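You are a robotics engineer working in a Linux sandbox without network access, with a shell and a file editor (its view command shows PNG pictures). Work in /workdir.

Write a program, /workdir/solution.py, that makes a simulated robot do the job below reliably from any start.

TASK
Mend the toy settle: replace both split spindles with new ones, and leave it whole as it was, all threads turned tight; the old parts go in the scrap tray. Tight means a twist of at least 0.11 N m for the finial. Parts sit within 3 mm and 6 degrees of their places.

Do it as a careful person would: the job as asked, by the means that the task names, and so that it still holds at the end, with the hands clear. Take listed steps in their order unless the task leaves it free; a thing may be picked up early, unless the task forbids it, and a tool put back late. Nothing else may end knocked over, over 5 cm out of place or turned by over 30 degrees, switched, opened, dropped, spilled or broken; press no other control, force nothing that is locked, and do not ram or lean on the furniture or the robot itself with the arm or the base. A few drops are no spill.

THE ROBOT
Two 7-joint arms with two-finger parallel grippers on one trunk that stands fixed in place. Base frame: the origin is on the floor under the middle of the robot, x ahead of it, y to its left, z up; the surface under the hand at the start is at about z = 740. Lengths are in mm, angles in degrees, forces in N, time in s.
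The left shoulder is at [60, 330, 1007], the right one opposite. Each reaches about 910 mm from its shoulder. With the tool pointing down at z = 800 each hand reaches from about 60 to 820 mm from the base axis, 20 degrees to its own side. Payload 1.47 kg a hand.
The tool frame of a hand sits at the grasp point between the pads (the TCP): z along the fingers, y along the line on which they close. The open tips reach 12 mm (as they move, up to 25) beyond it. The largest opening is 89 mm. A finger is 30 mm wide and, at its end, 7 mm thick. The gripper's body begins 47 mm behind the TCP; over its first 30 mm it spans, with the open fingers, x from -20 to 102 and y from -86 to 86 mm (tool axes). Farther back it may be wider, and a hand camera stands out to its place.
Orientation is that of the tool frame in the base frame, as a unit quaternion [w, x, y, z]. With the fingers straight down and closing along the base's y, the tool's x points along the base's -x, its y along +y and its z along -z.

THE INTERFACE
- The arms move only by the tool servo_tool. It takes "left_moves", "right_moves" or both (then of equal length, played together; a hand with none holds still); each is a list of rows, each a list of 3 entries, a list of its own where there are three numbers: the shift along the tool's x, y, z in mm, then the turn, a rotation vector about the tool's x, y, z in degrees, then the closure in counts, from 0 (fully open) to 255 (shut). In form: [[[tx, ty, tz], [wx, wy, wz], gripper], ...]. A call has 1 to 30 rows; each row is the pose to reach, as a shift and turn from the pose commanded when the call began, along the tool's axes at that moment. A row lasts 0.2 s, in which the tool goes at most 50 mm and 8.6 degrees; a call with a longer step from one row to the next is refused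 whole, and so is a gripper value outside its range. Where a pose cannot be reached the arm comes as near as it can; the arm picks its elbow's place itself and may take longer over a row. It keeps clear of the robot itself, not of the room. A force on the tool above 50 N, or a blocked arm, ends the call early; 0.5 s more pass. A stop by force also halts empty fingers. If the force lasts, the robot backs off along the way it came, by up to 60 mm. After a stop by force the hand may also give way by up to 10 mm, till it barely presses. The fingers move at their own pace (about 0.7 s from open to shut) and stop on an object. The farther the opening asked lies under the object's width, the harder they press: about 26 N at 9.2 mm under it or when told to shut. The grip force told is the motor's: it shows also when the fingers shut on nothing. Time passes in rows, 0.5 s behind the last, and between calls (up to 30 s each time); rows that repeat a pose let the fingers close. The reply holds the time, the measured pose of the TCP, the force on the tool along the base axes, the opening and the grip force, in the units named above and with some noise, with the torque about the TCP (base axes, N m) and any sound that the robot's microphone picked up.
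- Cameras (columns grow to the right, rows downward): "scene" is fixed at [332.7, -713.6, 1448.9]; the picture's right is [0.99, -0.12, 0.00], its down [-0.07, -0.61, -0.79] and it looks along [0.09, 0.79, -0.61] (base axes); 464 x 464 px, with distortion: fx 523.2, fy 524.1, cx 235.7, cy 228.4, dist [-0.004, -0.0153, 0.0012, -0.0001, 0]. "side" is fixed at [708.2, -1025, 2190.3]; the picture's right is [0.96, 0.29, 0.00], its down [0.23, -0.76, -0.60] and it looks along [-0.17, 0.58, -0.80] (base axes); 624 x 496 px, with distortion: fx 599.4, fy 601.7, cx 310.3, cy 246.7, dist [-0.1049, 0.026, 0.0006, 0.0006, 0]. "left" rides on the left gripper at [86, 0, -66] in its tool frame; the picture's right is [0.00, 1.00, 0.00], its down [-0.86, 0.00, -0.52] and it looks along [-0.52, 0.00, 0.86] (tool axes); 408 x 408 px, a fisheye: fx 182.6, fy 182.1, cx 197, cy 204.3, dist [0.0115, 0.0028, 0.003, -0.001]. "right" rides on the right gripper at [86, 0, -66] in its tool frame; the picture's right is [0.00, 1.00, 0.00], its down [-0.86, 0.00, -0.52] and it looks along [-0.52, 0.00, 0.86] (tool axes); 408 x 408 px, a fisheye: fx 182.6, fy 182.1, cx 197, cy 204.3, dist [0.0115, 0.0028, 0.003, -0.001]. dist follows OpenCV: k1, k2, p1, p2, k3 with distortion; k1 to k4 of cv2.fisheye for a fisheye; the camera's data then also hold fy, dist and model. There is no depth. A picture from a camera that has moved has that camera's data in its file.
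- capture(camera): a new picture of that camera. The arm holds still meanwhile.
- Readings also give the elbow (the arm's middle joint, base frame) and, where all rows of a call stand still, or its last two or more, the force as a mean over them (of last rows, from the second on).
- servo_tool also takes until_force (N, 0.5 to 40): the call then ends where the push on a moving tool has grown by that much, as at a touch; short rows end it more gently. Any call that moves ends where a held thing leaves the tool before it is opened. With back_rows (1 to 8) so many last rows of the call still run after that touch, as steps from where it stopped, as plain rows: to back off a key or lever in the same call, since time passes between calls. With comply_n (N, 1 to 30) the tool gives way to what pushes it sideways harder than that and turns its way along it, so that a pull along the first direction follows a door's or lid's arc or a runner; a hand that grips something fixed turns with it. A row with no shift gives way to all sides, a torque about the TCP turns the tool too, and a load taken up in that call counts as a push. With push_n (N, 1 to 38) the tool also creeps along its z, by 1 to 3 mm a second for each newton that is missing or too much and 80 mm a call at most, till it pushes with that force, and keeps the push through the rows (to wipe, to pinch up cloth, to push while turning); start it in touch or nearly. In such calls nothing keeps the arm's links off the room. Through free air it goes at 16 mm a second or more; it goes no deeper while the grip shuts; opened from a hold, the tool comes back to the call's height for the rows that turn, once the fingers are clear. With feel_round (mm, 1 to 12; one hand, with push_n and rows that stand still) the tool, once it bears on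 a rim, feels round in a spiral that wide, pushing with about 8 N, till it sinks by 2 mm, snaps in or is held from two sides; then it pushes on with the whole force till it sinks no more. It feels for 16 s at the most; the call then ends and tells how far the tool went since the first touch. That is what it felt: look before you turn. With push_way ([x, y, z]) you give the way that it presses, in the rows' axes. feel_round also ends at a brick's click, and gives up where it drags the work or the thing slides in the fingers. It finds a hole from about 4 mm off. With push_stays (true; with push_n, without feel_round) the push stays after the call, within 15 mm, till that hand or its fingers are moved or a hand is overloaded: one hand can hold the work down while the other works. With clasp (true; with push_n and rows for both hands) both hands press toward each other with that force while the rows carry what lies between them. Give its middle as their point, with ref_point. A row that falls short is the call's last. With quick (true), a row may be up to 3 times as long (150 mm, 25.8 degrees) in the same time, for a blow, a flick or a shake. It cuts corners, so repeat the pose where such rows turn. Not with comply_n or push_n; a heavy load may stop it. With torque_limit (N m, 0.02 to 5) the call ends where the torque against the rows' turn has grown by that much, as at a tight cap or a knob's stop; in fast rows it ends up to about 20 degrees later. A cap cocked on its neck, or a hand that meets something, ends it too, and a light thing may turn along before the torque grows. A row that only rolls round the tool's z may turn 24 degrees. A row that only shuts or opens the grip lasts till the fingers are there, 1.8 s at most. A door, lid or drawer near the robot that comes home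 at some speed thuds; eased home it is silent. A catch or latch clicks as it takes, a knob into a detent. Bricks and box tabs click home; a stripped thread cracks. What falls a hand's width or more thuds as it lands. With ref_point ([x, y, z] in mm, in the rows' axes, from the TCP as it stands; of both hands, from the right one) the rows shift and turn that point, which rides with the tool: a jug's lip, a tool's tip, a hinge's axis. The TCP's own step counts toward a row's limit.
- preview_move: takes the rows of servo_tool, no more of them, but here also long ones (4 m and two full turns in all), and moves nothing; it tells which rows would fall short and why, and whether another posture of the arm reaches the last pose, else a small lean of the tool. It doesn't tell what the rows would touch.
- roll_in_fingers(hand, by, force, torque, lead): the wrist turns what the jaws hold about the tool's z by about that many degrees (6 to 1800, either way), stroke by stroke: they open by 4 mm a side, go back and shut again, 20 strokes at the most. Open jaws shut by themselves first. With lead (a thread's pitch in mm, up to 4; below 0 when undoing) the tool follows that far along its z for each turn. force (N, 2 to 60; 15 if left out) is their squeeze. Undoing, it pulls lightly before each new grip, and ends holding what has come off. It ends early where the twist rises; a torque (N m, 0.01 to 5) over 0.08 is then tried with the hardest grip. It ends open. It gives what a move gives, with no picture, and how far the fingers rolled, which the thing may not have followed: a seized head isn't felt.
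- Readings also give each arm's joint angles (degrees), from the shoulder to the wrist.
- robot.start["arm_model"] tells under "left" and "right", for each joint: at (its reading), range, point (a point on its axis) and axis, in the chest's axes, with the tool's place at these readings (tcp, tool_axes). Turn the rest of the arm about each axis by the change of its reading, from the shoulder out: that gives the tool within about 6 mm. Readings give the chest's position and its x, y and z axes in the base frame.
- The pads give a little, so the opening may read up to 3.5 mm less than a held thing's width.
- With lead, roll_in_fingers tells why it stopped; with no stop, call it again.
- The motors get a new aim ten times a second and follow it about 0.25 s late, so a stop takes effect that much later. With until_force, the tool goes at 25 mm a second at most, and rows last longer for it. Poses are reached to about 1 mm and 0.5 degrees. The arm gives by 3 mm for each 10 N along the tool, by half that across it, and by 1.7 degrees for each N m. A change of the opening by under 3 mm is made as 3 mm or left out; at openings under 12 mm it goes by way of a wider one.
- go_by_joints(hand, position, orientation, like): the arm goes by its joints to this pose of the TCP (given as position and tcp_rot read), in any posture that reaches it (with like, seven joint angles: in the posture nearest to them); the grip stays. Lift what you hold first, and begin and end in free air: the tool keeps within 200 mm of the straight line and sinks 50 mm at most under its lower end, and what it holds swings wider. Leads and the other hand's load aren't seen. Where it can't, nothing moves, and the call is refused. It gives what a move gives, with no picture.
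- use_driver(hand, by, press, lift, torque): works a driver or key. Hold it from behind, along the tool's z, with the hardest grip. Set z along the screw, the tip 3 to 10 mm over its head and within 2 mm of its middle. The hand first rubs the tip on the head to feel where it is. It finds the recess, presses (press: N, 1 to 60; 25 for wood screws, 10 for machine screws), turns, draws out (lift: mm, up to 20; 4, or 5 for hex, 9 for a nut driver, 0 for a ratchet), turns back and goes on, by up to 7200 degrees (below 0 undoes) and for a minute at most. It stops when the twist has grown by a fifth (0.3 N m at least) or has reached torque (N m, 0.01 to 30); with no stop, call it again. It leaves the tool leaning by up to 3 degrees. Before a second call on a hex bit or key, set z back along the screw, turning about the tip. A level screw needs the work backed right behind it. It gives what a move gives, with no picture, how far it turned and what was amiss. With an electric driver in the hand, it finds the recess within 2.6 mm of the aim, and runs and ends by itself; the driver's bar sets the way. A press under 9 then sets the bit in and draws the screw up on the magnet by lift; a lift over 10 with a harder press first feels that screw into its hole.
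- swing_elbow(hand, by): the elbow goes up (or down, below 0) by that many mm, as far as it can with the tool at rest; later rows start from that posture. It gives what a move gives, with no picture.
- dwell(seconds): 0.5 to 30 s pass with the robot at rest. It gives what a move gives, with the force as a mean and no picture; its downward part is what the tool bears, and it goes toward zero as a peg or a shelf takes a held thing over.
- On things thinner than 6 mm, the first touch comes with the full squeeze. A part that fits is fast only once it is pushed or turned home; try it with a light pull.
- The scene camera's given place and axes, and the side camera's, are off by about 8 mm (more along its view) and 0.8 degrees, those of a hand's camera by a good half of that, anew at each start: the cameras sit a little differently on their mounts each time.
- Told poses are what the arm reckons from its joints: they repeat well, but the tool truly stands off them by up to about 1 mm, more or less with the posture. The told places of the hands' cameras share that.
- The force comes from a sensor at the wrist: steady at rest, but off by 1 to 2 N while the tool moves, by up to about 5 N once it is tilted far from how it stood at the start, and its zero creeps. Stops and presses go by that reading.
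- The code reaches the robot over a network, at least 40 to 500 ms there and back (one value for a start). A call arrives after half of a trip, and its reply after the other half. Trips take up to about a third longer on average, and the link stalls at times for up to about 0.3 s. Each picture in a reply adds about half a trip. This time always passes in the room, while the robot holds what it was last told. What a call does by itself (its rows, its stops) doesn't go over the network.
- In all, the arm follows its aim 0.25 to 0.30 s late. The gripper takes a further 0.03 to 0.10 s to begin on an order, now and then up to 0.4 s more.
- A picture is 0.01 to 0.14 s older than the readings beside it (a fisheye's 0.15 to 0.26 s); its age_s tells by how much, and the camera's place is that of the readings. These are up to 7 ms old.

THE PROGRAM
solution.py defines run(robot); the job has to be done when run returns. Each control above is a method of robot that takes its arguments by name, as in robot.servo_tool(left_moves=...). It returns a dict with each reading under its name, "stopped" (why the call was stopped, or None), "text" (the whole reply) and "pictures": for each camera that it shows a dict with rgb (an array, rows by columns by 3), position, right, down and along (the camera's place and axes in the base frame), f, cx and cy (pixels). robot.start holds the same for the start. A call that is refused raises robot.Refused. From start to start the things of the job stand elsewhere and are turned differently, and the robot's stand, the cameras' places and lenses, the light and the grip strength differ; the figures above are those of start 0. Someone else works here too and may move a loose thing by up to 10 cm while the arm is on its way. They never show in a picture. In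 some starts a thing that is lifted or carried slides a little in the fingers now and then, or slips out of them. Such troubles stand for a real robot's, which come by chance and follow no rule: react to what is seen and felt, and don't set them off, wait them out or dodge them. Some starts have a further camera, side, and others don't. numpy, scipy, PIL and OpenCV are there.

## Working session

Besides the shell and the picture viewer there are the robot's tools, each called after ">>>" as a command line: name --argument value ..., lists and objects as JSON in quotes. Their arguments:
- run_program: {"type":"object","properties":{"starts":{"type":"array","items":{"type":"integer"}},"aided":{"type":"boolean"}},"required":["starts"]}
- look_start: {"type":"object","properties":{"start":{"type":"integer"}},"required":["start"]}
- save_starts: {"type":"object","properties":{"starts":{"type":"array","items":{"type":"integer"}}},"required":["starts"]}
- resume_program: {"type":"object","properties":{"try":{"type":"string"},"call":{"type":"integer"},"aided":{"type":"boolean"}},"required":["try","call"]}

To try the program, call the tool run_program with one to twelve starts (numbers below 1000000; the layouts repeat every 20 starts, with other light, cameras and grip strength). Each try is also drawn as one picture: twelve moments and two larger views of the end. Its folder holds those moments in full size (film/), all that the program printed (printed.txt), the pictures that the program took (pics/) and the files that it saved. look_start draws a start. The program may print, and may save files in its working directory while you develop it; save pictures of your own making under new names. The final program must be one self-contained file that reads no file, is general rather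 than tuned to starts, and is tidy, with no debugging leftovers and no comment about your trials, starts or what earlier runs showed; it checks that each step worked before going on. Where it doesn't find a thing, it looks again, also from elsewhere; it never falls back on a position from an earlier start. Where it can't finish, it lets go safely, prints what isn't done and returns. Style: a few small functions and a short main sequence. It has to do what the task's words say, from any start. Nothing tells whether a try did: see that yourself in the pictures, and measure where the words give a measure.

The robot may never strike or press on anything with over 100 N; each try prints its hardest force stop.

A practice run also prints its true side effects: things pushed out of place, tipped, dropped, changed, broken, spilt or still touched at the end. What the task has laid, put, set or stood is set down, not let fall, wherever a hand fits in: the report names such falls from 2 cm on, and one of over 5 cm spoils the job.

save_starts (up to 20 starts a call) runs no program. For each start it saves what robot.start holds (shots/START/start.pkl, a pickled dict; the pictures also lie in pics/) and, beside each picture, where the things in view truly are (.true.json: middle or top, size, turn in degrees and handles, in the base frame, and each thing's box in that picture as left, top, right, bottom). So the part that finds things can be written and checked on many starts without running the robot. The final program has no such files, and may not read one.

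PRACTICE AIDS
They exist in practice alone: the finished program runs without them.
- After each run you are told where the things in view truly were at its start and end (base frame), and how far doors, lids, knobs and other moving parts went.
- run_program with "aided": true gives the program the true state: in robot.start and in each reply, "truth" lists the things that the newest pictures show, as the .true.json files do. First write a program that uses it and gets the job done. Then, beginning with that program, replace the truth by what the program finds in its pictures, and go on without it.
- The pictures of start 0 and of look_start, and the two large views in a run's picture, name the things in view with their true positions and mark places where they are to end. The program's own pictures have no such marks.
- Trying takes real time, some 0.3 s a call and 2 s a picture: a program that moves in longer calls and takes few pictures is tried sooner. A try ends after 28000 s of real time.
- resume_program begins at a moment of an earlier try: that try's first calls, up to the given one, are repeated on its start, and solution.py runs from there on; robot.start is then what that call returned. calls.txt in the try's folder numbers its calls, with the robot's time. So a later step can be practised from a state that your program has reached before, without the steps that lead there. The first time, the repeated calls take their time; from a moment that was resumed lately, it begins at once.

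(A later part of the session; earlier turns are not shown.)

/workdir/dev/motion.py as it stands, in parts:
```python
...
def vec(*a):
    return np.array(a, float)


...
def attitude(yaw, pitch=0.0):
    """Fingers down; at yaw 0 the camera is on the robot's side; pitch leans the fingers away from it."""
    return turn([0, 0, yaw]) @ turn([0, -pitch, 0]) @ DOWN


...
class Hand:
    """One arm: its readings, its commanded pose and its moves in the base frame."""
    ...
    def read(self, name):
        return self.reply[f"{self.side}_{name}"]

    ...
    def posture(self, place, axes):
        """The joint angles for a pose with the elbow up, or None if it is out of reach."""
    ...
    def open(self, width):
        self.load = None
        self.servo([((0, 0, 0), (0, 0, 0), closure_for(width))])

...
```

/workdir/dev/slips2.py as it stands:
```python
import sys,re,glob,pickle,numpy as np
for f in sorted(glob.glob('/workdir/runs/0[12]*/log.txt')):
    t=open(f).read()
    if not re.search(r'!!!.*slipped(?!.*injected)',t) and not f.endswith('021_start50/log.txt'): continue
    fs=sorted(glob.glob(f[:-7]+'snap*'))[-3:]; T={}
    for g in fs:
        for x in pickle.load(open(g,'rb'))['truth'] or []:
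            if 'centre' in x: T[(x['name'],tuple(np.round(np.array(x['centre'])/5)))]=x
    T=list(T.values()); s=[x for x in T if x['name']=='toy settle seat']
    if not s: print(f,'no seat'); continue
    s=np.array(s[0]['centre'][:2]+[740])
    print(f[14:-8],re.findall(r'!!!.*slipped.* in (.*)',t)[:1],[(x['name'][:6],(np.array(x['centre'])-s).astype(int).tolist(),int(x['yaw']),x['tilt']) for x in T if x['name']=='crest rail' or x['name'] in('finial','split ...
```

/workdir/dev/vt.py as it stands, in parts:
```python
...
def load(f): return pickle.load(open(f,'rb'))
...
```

View /workdir/runs/026_start11/film.png

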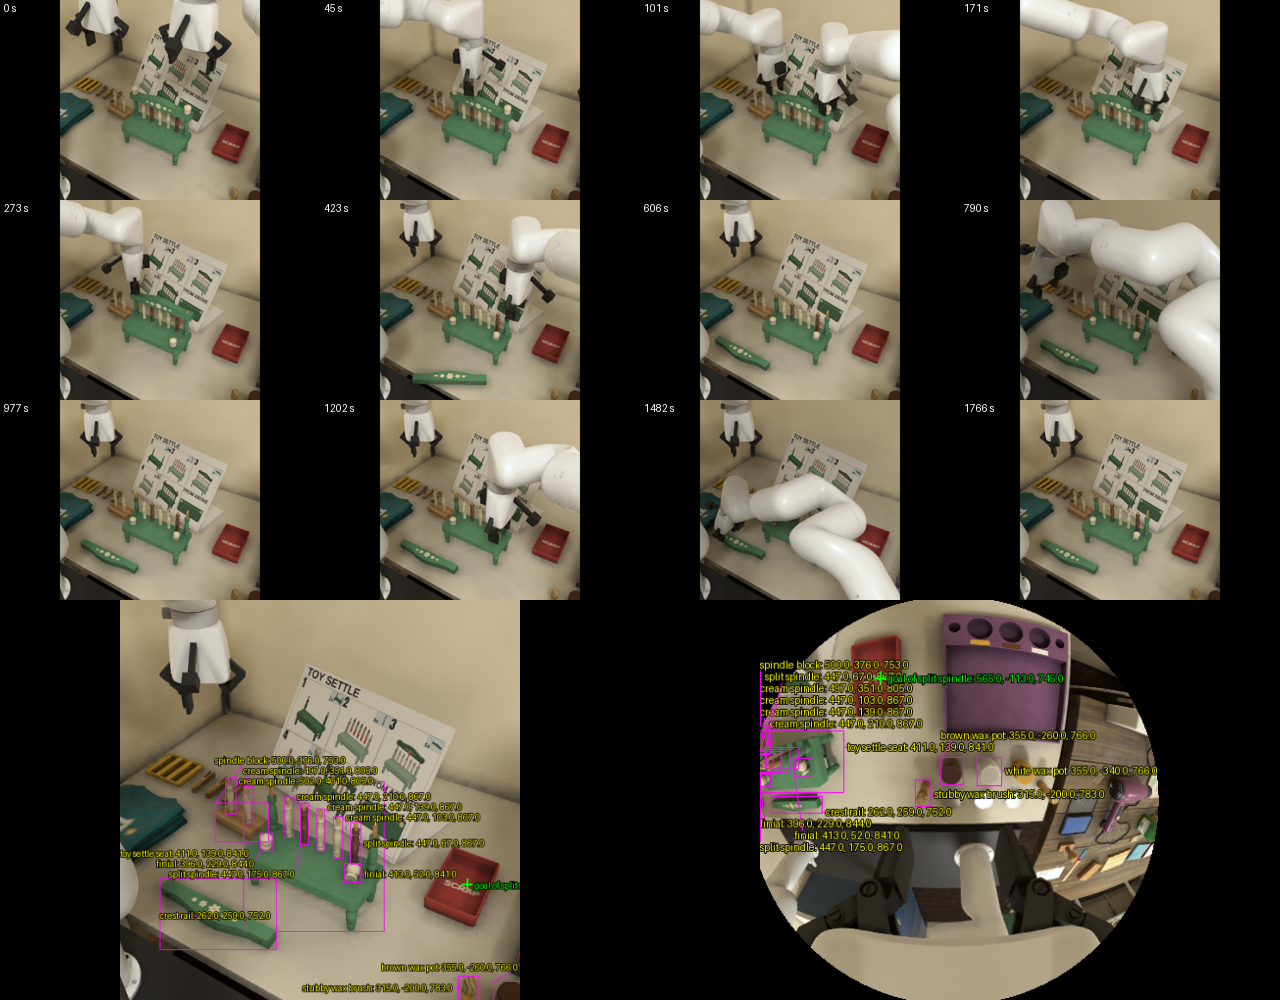

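```bash
cd /workdir/dev; export OMP_NUM_THREADS=1; cat > r1.py <<'E'
exec(open('vt.py').read())
class R: start=load('../shots/0/start.pkl')
L,Rt=Hand(R,'left'),Hand(R,'right')
print(Rt.model['range'])
for h in (Rt,L):
  for x in (260,310,360):
    print(h.side,x,' '.join('%d:%s'%(y,''.join('ny'[h.posture(vec(x,y,z),attitude(-90 if h is Rt else 90)) is not None] for z in (765,930,1000,1075))) for y in range(-260,301,40)))
E
python3 r1.py; python3 slips2.py 2>/dev/null | cut -c1-220
```

```text
[[-175.0, 175.0], [-116.0, 118.0], [-175.0, 175.0], [-3.0, 181.0], [-175.0, 175.0], [-95.0, 178.0], [-175.0, 175.0]]
right 260 -260:yyyy -220:yyyy -180:yyyy -140:yyyy -100:yyyy -60:yyyy -20:yyyy 20:yyyy 60:yyyy 100:yyyy 140:yyyy 180:yyyy 220:yyyy 260:yyyy 300:yyyn
right 310 -260:yyyy -220:yyyy -180:yyyy -140:yyyy -100:yyyy -60:yyyy -20:yyyy 20:yyyy 60:yyyy 100:yyyy 140:yyyy 180:yyyy 220:yyyy 260:yyyy 300:yyyn
right 360 -260:yyyy -220:yyyy -180:yyyy -140:yyyy -100:yyyy -60:yyyy -20:yyyy 20:yyyy 60:yyyy 100:yyyy 140:yyyy 180:yyyy 220:yyyy 260:yyyn 300:yynn
left 260 -260:yyyy -220:yyyy -180:yyyy -140:yyyy -100:yyyy -60:yyyy -20:yyyy 20:yyyy 60:yyyy 100:yyyy 140:yyyy 180:yyyy 220:yyyy 260:yyyy 300:yyyy
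left 310 -260:yyyy -220:yyyy -180:yyyy -140:yyyy -100:yyyy -60:yyyy -20:yyyy 20:yyyy 60:yyyy 100:yyyy 140:yyyy 180:yyyy 220:yyyy 260:yyyy 300:yyyy
left 360 -260:yyyn -220:yyyy -180:yyyy -140:yyyy -100:yyyy -60:yyyy -20:yyyy 20:yyyy 60:yyyy 100:yyyy 140:yyyy 180:yyyy 220:yyyy 260:yyyy 300:yyyy
018_start19 ['go.servo.check_load'] [('crest ', [-158, -112, 20], -91, 0), ('split ', [78, -253, 13], -85, 90), ('split ', [83, -286, 13], -85, 90)]
018_start21 ['go.servo.check_load'] [('crest ', [-67, -51, 12], -112, 90), ('split ', [107, -266, 12], -101, 90), ('split ', [99, -303, 13], -101, 90)]
018_start26 ['go.servo.check_load'] [('crest ', [-240, 0, 7], -90, 48), ('split ', [114, -227, 13], -76, 90), ('split ', [121, -260, 13], -77, 90)]
018_start29 ['go.servo.check_load'] [('crest ', [-160, -111, 20], -90, 0), ('split ', [-113, -259, 8], -151, 90)]
018_start8 ['go.servo.check_load'] [('crest ', [-101, 19, 20], -68, 0), ('split ', [163, -251, 13], -101, 90), ('split ', [155, -289, 13], -103, 90)]
019_start19 ['go.servo.check_load'] [('cream ', [144, -72, 8], 111, 90), ('crest ', [-144, -102, 20], -89, 0), ('split ', [78, -252, 13], -84, 90), ('split ', [82, -285, 13], -84, 90)]
019_start34 ['go.servo.check_load'] [('crest ', [-91, -86, 12], -79, 90)]
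020_start28 ['go.servo.check_load'] [('cream ', [108, -25, 8], 15, 90), ('crest ', [-143, -102, 20], -89, 0), ('split ', [164, -253, 13], -102, 90), ('split ', [155, -285, 13], -103, 90)]
020_start35 ['go.servo.check_load'] [('crest ', [-154, -38, 12], -92, 90)]
021_start39 ['go.servo.check_load'] [('crest ', [-145, -101, 20], -90, 0), ('split ', [-104, -191, 22], -87, 112)]
021_start50 ['go.servo.check_load'] [('crest ', [-144, -75, 20], -91, 0)]
022_start2 ['hover.travel.go'] [('cream ', [91, 43, 8], -178, 90), ('crest ', [-148, -49, 20], -99, 0), ('finial', [-89, -137, 15], 47, 144), ('split ', [157, -53, 8], -121, 90), ('split ', [-9, -171, 8], -93, 90)]
023_start5 ['go'] [('cream ', [122, 12, 8], 2, 90), ('crest ', [36, 0, 188], -90, 0)]
023_start8 ['go'] [('cream ', [125, -7, 8], 4, 90), ('crest ', [36, 0, 188], -90, 0)]
025_start19 ['go.servo.check_load'] [('crest ', [36, 0, 188], -90, 0), ('split ', [80, -254, 13], -84, 90), ('split ', [83, -289, 13], -84, 90)]
025_start53 ['go.servo.check_load'] [('crest ', [36, 0, 188], -90, 0), ('split ', [156, -268, 13], -101, 90), ('split ', [147, -301, 13], -100, 90)]
026_start1 ['step.take_off_rail.go'] [('crest ', [36, -1, 188], -91, 0), ('split ', [105, -274, 13], -102, 90), ('split ', [99, -303, 13], -101, 90)]
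026_start7 ['scrap_spindle.pull_spindle.go'] [('cream ', [79, -25, 8], 172, 90), ('crest ', [-143, -101, 20], -90, 0), ('split ', [95, -274, 13], -96, 90), ('split ', [89, -307, 13], 84, 90)]
```

```bash
cd /workdir/dev; ls -la; wc -l motion.py vision.py task.py; cat mk.sh; cat motion.py
```

```text
total 580
drwxr-xr-x 2 agent agent  4096 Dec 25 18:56 .
drwxr-xr-x 8 agent agent  4096 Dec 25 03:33 ..
-rw-r--r-- 1 agent agent  1603 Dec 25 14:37 bench.py
-rw-r--r-- 1 agent agent   372 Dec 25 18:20 c1.py
-rw-r--r-- 1 agent agent  1581 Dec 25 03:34 cam.py
-rw-r--r-- 1 agent agent  1239 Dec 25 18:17 cf.py
-rw-r--r-- 1 agent agent  3757 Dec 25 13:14 debug.py
-rw-r--r-- 1 agent agent  1002 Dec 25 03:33 e1.py
-rw-r--r-- 1 agent agent   924 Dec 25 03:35 e2.py
-rw-r--r-- 1 agent agent  1220 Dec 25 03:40 e3.py
-rw-r--r-- 1 agent agent  1596 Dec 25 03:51 e4.py
-rw-r--r-- 1 agent agent  1955 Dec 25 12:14 e5.py
-rw-r--r-- 1 agent agent  7607 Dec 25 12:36 e6.py
-rw-r--r-- 1 agent agent  6669 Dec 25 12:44 e7.py
-rw-r--r-- 1 agent agent   879 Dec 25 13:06 e8.py
-rw-r--r-- 1 agent agent   768 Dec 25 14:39 e9.py
-rw-r--r-- 1 agent agent   702 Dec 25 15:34 elb.py
-rw-r--r-- 1 agent agent   398 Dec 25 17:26 g1.py
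-rw-r--r-- 1 agent agent  1465 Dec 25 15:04 held.py
-rw-r--r-- 1 agent agent   410 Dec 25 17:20 ho.py
-rw-r--r-- 1 agent agent   893 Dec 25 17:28 inject.py
-rw-r--r-- 1 agent agent  1865 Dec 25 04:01 kin.py
-rw-r--r-- 1 agent agent   453 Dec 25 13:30 lg.py
-rw-r--r-- 1 agent agent  2585 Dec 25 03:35 lib0.py
-rw-r--r-- 1 agent agent  4473 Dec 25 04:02 lib1.py
-rw-r--r-- 1 agent agent   425 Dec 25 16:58 lost.py
-rw-r--r-- 1 agent agent   300 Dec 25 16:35 m1.py
-rw-r--r-- 1 agent agent   434 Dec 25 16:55 m2.py
-rw-r--r-- 1 agent agent  1331 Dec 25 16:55 m3.py
-rw-r--r-- 1 agent agent   978 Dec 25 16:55 m4.py
-rw-r--r-- 1 agent agent   369 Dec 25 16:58 m5.py
-rw-r--r-- 1 agent agent  1005 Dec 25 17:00 m6.py
-rw-r--r-- 1 agent agent  1445 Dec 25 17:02 m7.py
-rw-r--r-- 1 agent agent  1108 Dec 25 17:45 m8.py
-rwxr-xr-x 1 agent agent   162 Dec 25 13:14 mk.sh
-rw-r--r-- 1 agent agent   705 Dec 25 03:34 mont.py
-rw-r--r-- 1 agent agent 10763 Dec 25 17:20 motion.py
-rw-r--r-- 1 agent agent  8015 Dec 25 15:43 motion_v2.py
-rw-r--r-- 1 agent agent 10304 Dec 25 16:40 motion_v3.py
-rw-r--r-- 1 agent agent 10763 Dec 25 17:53 motion_v4.py
-rw-r--r-- 1 agent agent 10304 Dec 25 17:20 motion_v4pre.py
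-rw-r--r-- 1 agent agent   596 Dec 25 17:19 mv.py
-rw-r--r-- 1 agent agent  1405 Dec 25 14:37 p1.py
-rw-r--r-- 1 agent agent   356 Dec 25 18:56 r1.py
-rw-r--r-- 1 agent agent   730 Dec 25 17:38 s1.py
-rw-r--r-- 1 agent agent  1410 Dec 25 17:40 s2.py
-rw-r--r-- 1 agent agent  1009 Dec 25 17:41 s3.py
-rw-r--r-- 1 agent agent   699 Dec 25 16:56 slips.py
-rw-r--r-- 1 agent agent   864 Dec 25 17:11 slips2.py
-rw-r--r-- 1 agent agent  1223 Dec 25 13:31 st.py
-rw-r--r-- 1 agent agent  1289 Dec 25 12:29 st1.py
-rw-r--r-- 1 agent agent   675 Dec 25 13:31 state.py
-rw-r--r-- 1 agent agent   446 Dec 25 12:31 t1.py
-rw-r--r-- 1 agent agent   749 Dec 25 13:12 t10.py
-rw-r--r-- 1 agent agent   285 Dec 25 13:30 t11.py
-rw-r--r-- 1 agent agent   305 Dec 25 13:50 t12.py
-rw-r--r-- 1 agent agent   550 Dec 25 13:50 t13.py
-rw-r--r-- 1 agent agent  1349 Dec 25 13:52 t14.py
-rw-r--r-- 1 agent agent   565 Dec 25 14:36 t15.py
-rw-r--r-- 1 agent agent  1743 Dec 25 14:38 t16.py
-rw-r--r-- 1 agent agent   622 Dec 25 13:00 t2.py
-rw-r--r-- 1 agent agent   492 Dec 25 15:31 t20.py
-rw-r--r-- 1 agent agent   679 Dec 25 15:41 t21.py
-rw-r--r-- 1 agent agent   664 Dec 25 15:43 t22.py
-rw-r--r-- 1 agent agent   827 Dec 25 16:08 t23.py
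-rw-r--r-- 1 agent agent   873 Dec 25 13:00 t3.py
-rw-r--r-- 1 agent agent  1689 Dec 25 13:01 t4.py
-rw-r--r-- 1 agent agent   996 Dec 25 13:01 t5.py
-rw-r--r-- 1 agent agent  1506 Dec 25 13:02 t6.py
-rw-r--r-- 1 agent agent   705 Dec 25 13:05 t7.py
-rw-r--r-- 1 agent agent   351 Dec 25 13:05 t8.py
-rw-r--r-- 1 agent agent   241 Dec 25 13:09 t9.py
-rw-r--r-- 1 agent agent 29052 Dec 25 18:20 task.py
-rw-r--r-- 1 agent agent 15189 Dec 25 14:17 task_v1.py
-rw-r--r-- 1 agent agent 16506 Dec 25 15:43 task_v2.py
-rw-r--r-- 1 agent agent 18911 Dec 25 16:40 task_v3.py
-rw-r--r-- 1 agent agent 26917 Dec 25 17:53 task_v4.py
-rw-r--r-- 1 agent agent  1099 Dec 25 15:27 tq.py
-rw-r--r-- 1 agent agent   851 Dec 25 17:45 tr.py
-rw-r--r-- 1 agent agent 20324 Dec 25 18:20 vision.py
-rw-r--r-- 1 agent agent 12791 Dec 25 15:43 vision_v2.py
-rw-r--r-- 1 agent agent 12709 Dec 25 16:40 vision_v3.py
-rw-r--r-- 1 agent agent 20165 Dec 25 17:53 vision_v4.py
-rw-r--r-- 1 agent agent 16815 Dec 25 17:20 vision_v4pre.py
-rw-r--r-- 1 agent agent  3335 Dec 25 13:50 vt.py
-rw-r--r-- 1 agent agent  2056 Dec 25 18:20 wrap.py
-rw-r--r-- 1 agent agent  1582 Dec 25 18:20 x.py
-rw-r--r-- 1 agent agent  1048 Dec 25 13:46 x1.py
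-rw-r--r-- 1 agent agent  2112 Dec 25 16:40 x2.py
-rw-r--r-- 1 agent agent   957 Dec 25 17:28 x3.py
-rw-r--r-- 1 agent agent   689 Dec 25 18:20 x4.py
  266 motion.py
  371 vision.py
  653 task.py
 1290 total
#!/bin/sh
cd /workdir/dev; cat motion.py vision.py task.py debug.py wrap.py $1 > ../solution.py; python3 -c "import ast;ast.parse(open('../solution.py').read())"
import itertools

import cv2
import numpy as np
from scipy.ndimage import gaussian_filter1d
from scipy.optimize import least_squares
from scipy.spatial.transform import Rotation

DOWN = np.diag([-1.0, 1.0, -1.0])
UP = np.array([0.0, 0.0, 1.0])
NO = (0, 0, 0)
SHUT = 255
CARRY = 1055.0


class Trouble(Exception):
    """A step did not work out; astray is the part that has to be looked for, if any."""

    def __init__(self, message, astray=None):
        super().__init__(message)
        self.astray = astray


def vec(*a):
    return np.array(a, float)


def first(items):
    return items[0]


def unit(a):
    return a / (np.linalg.norm(a, axis=-1, keepdims=True) + 1e-12)


def turn(rotvec):
    """Rotation matrix of a rotation vector in degrees."""
    return Rotation.from_rotvec(np.radians(rotvec)).as_matrix()


def turn_of(matrix):
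    return np.degrees(Rotation.from_matrix(matrix).as_rotvec())


def heading(matrix):
    return np.degrees(np.arctan2(matrix[1, 0], matrix[0, 0]))


def wrap(angle, period=360.0):
    return (angle + period / 2) % period - period / 2


def compose(outer, inner):
    """Poses are (place, axes)."""
    return outer[0] + outer[1] @ inner[0], outer[1] @ inner[1]


def inverse(pose):
    return -pose[1].T @ pose[0], pose[1].T


def told_frame(picture):
    axes = np.array([picture["right"], picture["down"], picture["along"]], float).T
    return vec(*picture["position"]), Rotation.from_matrix(axes).as_matrix()


def attitude(yaw, pitch=0.0):
    """Fingers down; at yaw 0 the camera is on the robot's side; pitch leans the fingers away from it."""
    return turn([0, 0, yaw]) @ turn([0, -pitch, 0]) @ DOWN


def lean_and_yaw(matrix):
    axis = np.cross(-UP, matrix[:, 2])
    size = np.linalg.norm(axis)
    lean = axis / (size + 1e-12) * np.degrees(np.arctan2(size, -matrix[2, 2]))
    return lean, heading(turn(-lean) @ matrix @ DOWN)


class Hand:
    """One arm: its readings, its commanded pose and its moves in the base frame."""

    def __init__(self, robot, side):
        self.robot, self.side = robot, side
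        self.sign = 1 if side == "left" else -1
        self.model, self.chest = robot.start["arm_model"][side], vec(*robot.start["chest position"])
        self.shoulder = self.chest + self.model["point"][0]
        self.reply = robot.start
        self.aim = self.pose()
        self.closure, self.load, self.width, self.held = 0, None, 0.0, None
        self.mount = np.zeros(6)
        self.camera = compose(inverse(self.aim), told_frame(robot.start["pictures"][side]))

    def read(self, name):
        return self.reply[f"{self.side}_{name}"]

    def pose(self):
        w, x, y, z = self.read("tcp_rot")
        return vec(*self.read("position")), Rotation.from_quat([x, y, z, w]).as_matrix()

    def yaw(self):
        """The tool's yaw, counted through the wrist's whole range."""
        j = self.read("joint angles")
        rough = j[6] + 180 - j[0] - j[2] * np.cos(np.radians(j[1])) + j[4] * np.cos(np.radians(j[5]))
        return self.sign * rough + wrap(lean_and_yaw(self.aim[1])[1] - self.sign * rough)

    def bearing(self, point):
        return np.degrees(np.arctan2(point[1] - self.shoulder[1], point[0] - self.shoulder[0]))

    def pose_at(self, angles):
        model, pose = self.model, (self.chest, np.eye(3))
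        for point, axis, change in zip(model["point"], model["axis"], angles - vec(*model["at"])):
            spin = turn(vec(*axis) * change)
            pose = compose(pose, (point - spin @ point, spin))
        return compose(pose, (model["tcp"], np.transpose(model["tool_axes"])))

    def posture(self, place, axes):
        """The joint angles for a pose with the elbow up, or None if it is out of reach."""
        def miss(angles):
            now, now_axes = self.pose_at(angles)
            return np.r_[now - place, 5 * turn_of(now_axes.T @ axes), 0.01 * angles[2]]

        shoulder = -self.sign * self.bearing(place)
        wrist = wrap(self.sign * lean_and_yaw(axes)[1] - 180 + shoulder)
        low, high = np.transpose(self.model["range"]) + vec(5, -5)[:, None]
        guess = np.clip((shoulder, 0, 0, 100, 0, 80, wrist), low + 1, high - 1)
        found = least_squares(miss, guess, bounds=(low, high), max_nfev=40)
        return found.x if found.cost < 0.5 else None

    def servo(self, rows, **options):
        """Plays rows of (shift, turn[, closure]); returns why it stopped, or None."""
        rows = [[[float(v) for v in r[0]], [float(v) for v in r[1]], int(r[2] if len(r) > 2 else self.closure)]
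                for r in rows]
        self.reply = self.robot.servo_tool(**{f"{self.side}_moves": rows}, **options)
        self.closure = rows[-1][2]
        place, axes = self.aim
        place, axes = place + axes @ rows[-1][0], axes @ turn(rows[-1][1])
        now, now_axes = self.pose()
        miss = turn_of(axes.T @ now_axes)
        if self.reply["stopped"] or "push_n" in options or np.linalg.norm(now - place) > 3 or np.linalg.norm(miss) > 2:
            self.aim = now, now_axes
        else:
            self.aim = (place + now) / 2, axes @ turn(miss / 2)
        self.check_load()
        return self.reply["stopped"]

    def hold(self, part, pose):
        """Notes that the fingers have this part, which is at this pose now."""
        self.load, self.width, self.held = part, self.read("gripper_width"), compose(inverse(self.pose()), pose)

    def check_load(self):
        if self.load and self.read("gripper_width") < 0.65 * self.width:
            part, self.load = self.load, None
            raise Trouble(f"the {part.name} slipped out of the {self.side} hand", part)

    def roll(self, angle):
        count = min(int(np.ceil(abs(angle) / (12 if self.load else 23.5))), 30)
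        return self.servo([((0, 0, 0), (0, 0, angle * i / count)) for i in range(1, count + 1)])

    def rows_to(self, place, axes, step):
        start, start_axes = self.aim
        shift, change = start_axes.T @ (place - start), turn_of(start_axes.T @ axes)
        count = int(np.ceil(max(np.linalg.norm(shift) / step, np.linalg.norm(change) / 8, 1)))
        shares = np.linspace(0, 1, min(count, 30) + 1)[1:]
        if self.load and step > 10:
            shares = (1 - np.cos(np.linspace(0, np.pi, min(3 * count, 30) + 1)[1:])) / 2
        return [(shift * share, change * share) for share in shares]

    def go(self, place, axes=None, step=45, within=3.0):
        """Goes straight to a pose, rolling the way that the wrist's range allows, and checks the arrival."""
        place = vec(*place)
        axes = self.aim[1] if axes is None else axes
        bearing = self.bearing(place)
        spin = bearing + self.sign * (self.sign * (lean_and_yaw(axes)[1] - bearing) % 360) - self.yaw()
        stopped = None
        if abs(spin) > 25:
            stopped = self.roll(-spin)
            self.raise_elbow()
        for _ in range(4):
            stopped = stopped or self.servo(self.rows_to(place, axes, step))
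            if stopped:
                raise Trouble(f"the {self.side} hand was stopped on its way: {stopped}")
            now, now_axes = self.pose()
            miss, skew = np.linalg.norm(now - place), np.linalg.norm(turn_of(now_axes.T @ axes))
            if miss < within and skew < within * 0.7:
                return
        raise Trouble(f"the {self.side} hand did not reach {np.round(place)}")

    def shift(self, by, **options):
        self.go(self.aim[0] + by, **options)

    def travel(self, place, axes=None):
        """Goes up, across and down; an empty hand crosses high and by its joints, which sets its posture right."""
        place, axes = vec(*place), self.aim[1] if axes is None else axes
        far = np.linalg.norm((place - self.aim[0])[:2]) > 40 or np.linalg.norm(turn_of(axes.T @ self.aim[1])) > 25
        by_joints = far and not self.load
        level = max(CARRY if by_joints else min(self.aim[0][2], CARRY), place[2])
        if level > self.aim[0][2] + 5:
            self.go((*self.aim[0][:2], level), within=20)
        if not (by_joints and self.unfold(vec(*place[:2], level), axes)) and level > place[2] + 5:
            self.go((*place[:2], level), axes, within=20)
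        self.go(place, axes)
        self.raise_elbow()

    def unfold(self, place, axes):
        """Goes to a pose by the joints; False if it can't."""
        like = self.posture(place, axes)
        if like is None:
            return False
        x, y, z, w = Rotation.from_matrix(axes).as_quat().tolist()
        try:
            self.reply = self.robot.go_by_joints(hand=self.side, position=place.tolist(), orientation=[w, x, y, z],
                                                 like=like.tolist())
        except self.robot.Refused:
            return False
        self.aim = self.pose()
        return not self.reply["stopped"]

    def holding(self, place, axes):
        """The tool's pose that puts the held part at this pose."""
        return compose((place, axes), inverse(self.held))

    def raise_elbow(self):
        """Keeps the elbow from straying out to the side, where the room may end."""
        wrist = self.aim[0] - 250 * self.aim[1][:, 2]
        if abs(unit(np.cross(UP, wrist - self.shoulder)) @ (self.read("elbow") - self.shoulder)) > 80:
            self.reply = self.robot.swing_elbow(hand=self.side, by=150)

    def ease(self, place, axes=None):
        """Goes slowly to a pose where nothing should be in the way."""
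        axes = self.aim[1] if axes is None else axes
        if self.servo(self.rows_to(place, axes, 5), until_force=5):
            raise Trouble(f"the {self.side} hand was stopped: {self.reply['stopped']}")
        if np.linalg.norm(self.pose()[0] - place) > 1.3:
            self.go(place, axes)

    def touch(self, by, force=3.0, step=2.0):
        """Moves by this much at most; True if it met something."""
        return bool(self.servo(self.rows_to(self.aim[0] + by, self.aim[1], step), until_force=force))

    def press(self, force):
        self.servo([(NO, NO)] * 4, push_n=force)

    def height(self):
        return self.read("position")[2]

    def rest(self):
        """Stands still for a moment; returns the upward force on the tool."""
        self.reply = self.robot.dwell(seconds=0.5)
        self.check_load()
        return self.read("ft_force")[2]

    def look(self):
        self.rest()
        return View(self, self.robot.capture(camera=self.side)["pictures"][self.side])

    def open(self, width):
        self.load = None
        self.servo([((0, 0, 0), (0, 0, 0), closure_for(width))])

    def shut(self):
        self.servo([((0, 0, 0), (0, 0, 0), SHUT)] * 2)
        return self.read("gripper_width")


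def closure_for(width):
    return int(np.clip(round((88.9 - width) / 0.3486), 0, SHUT))
```

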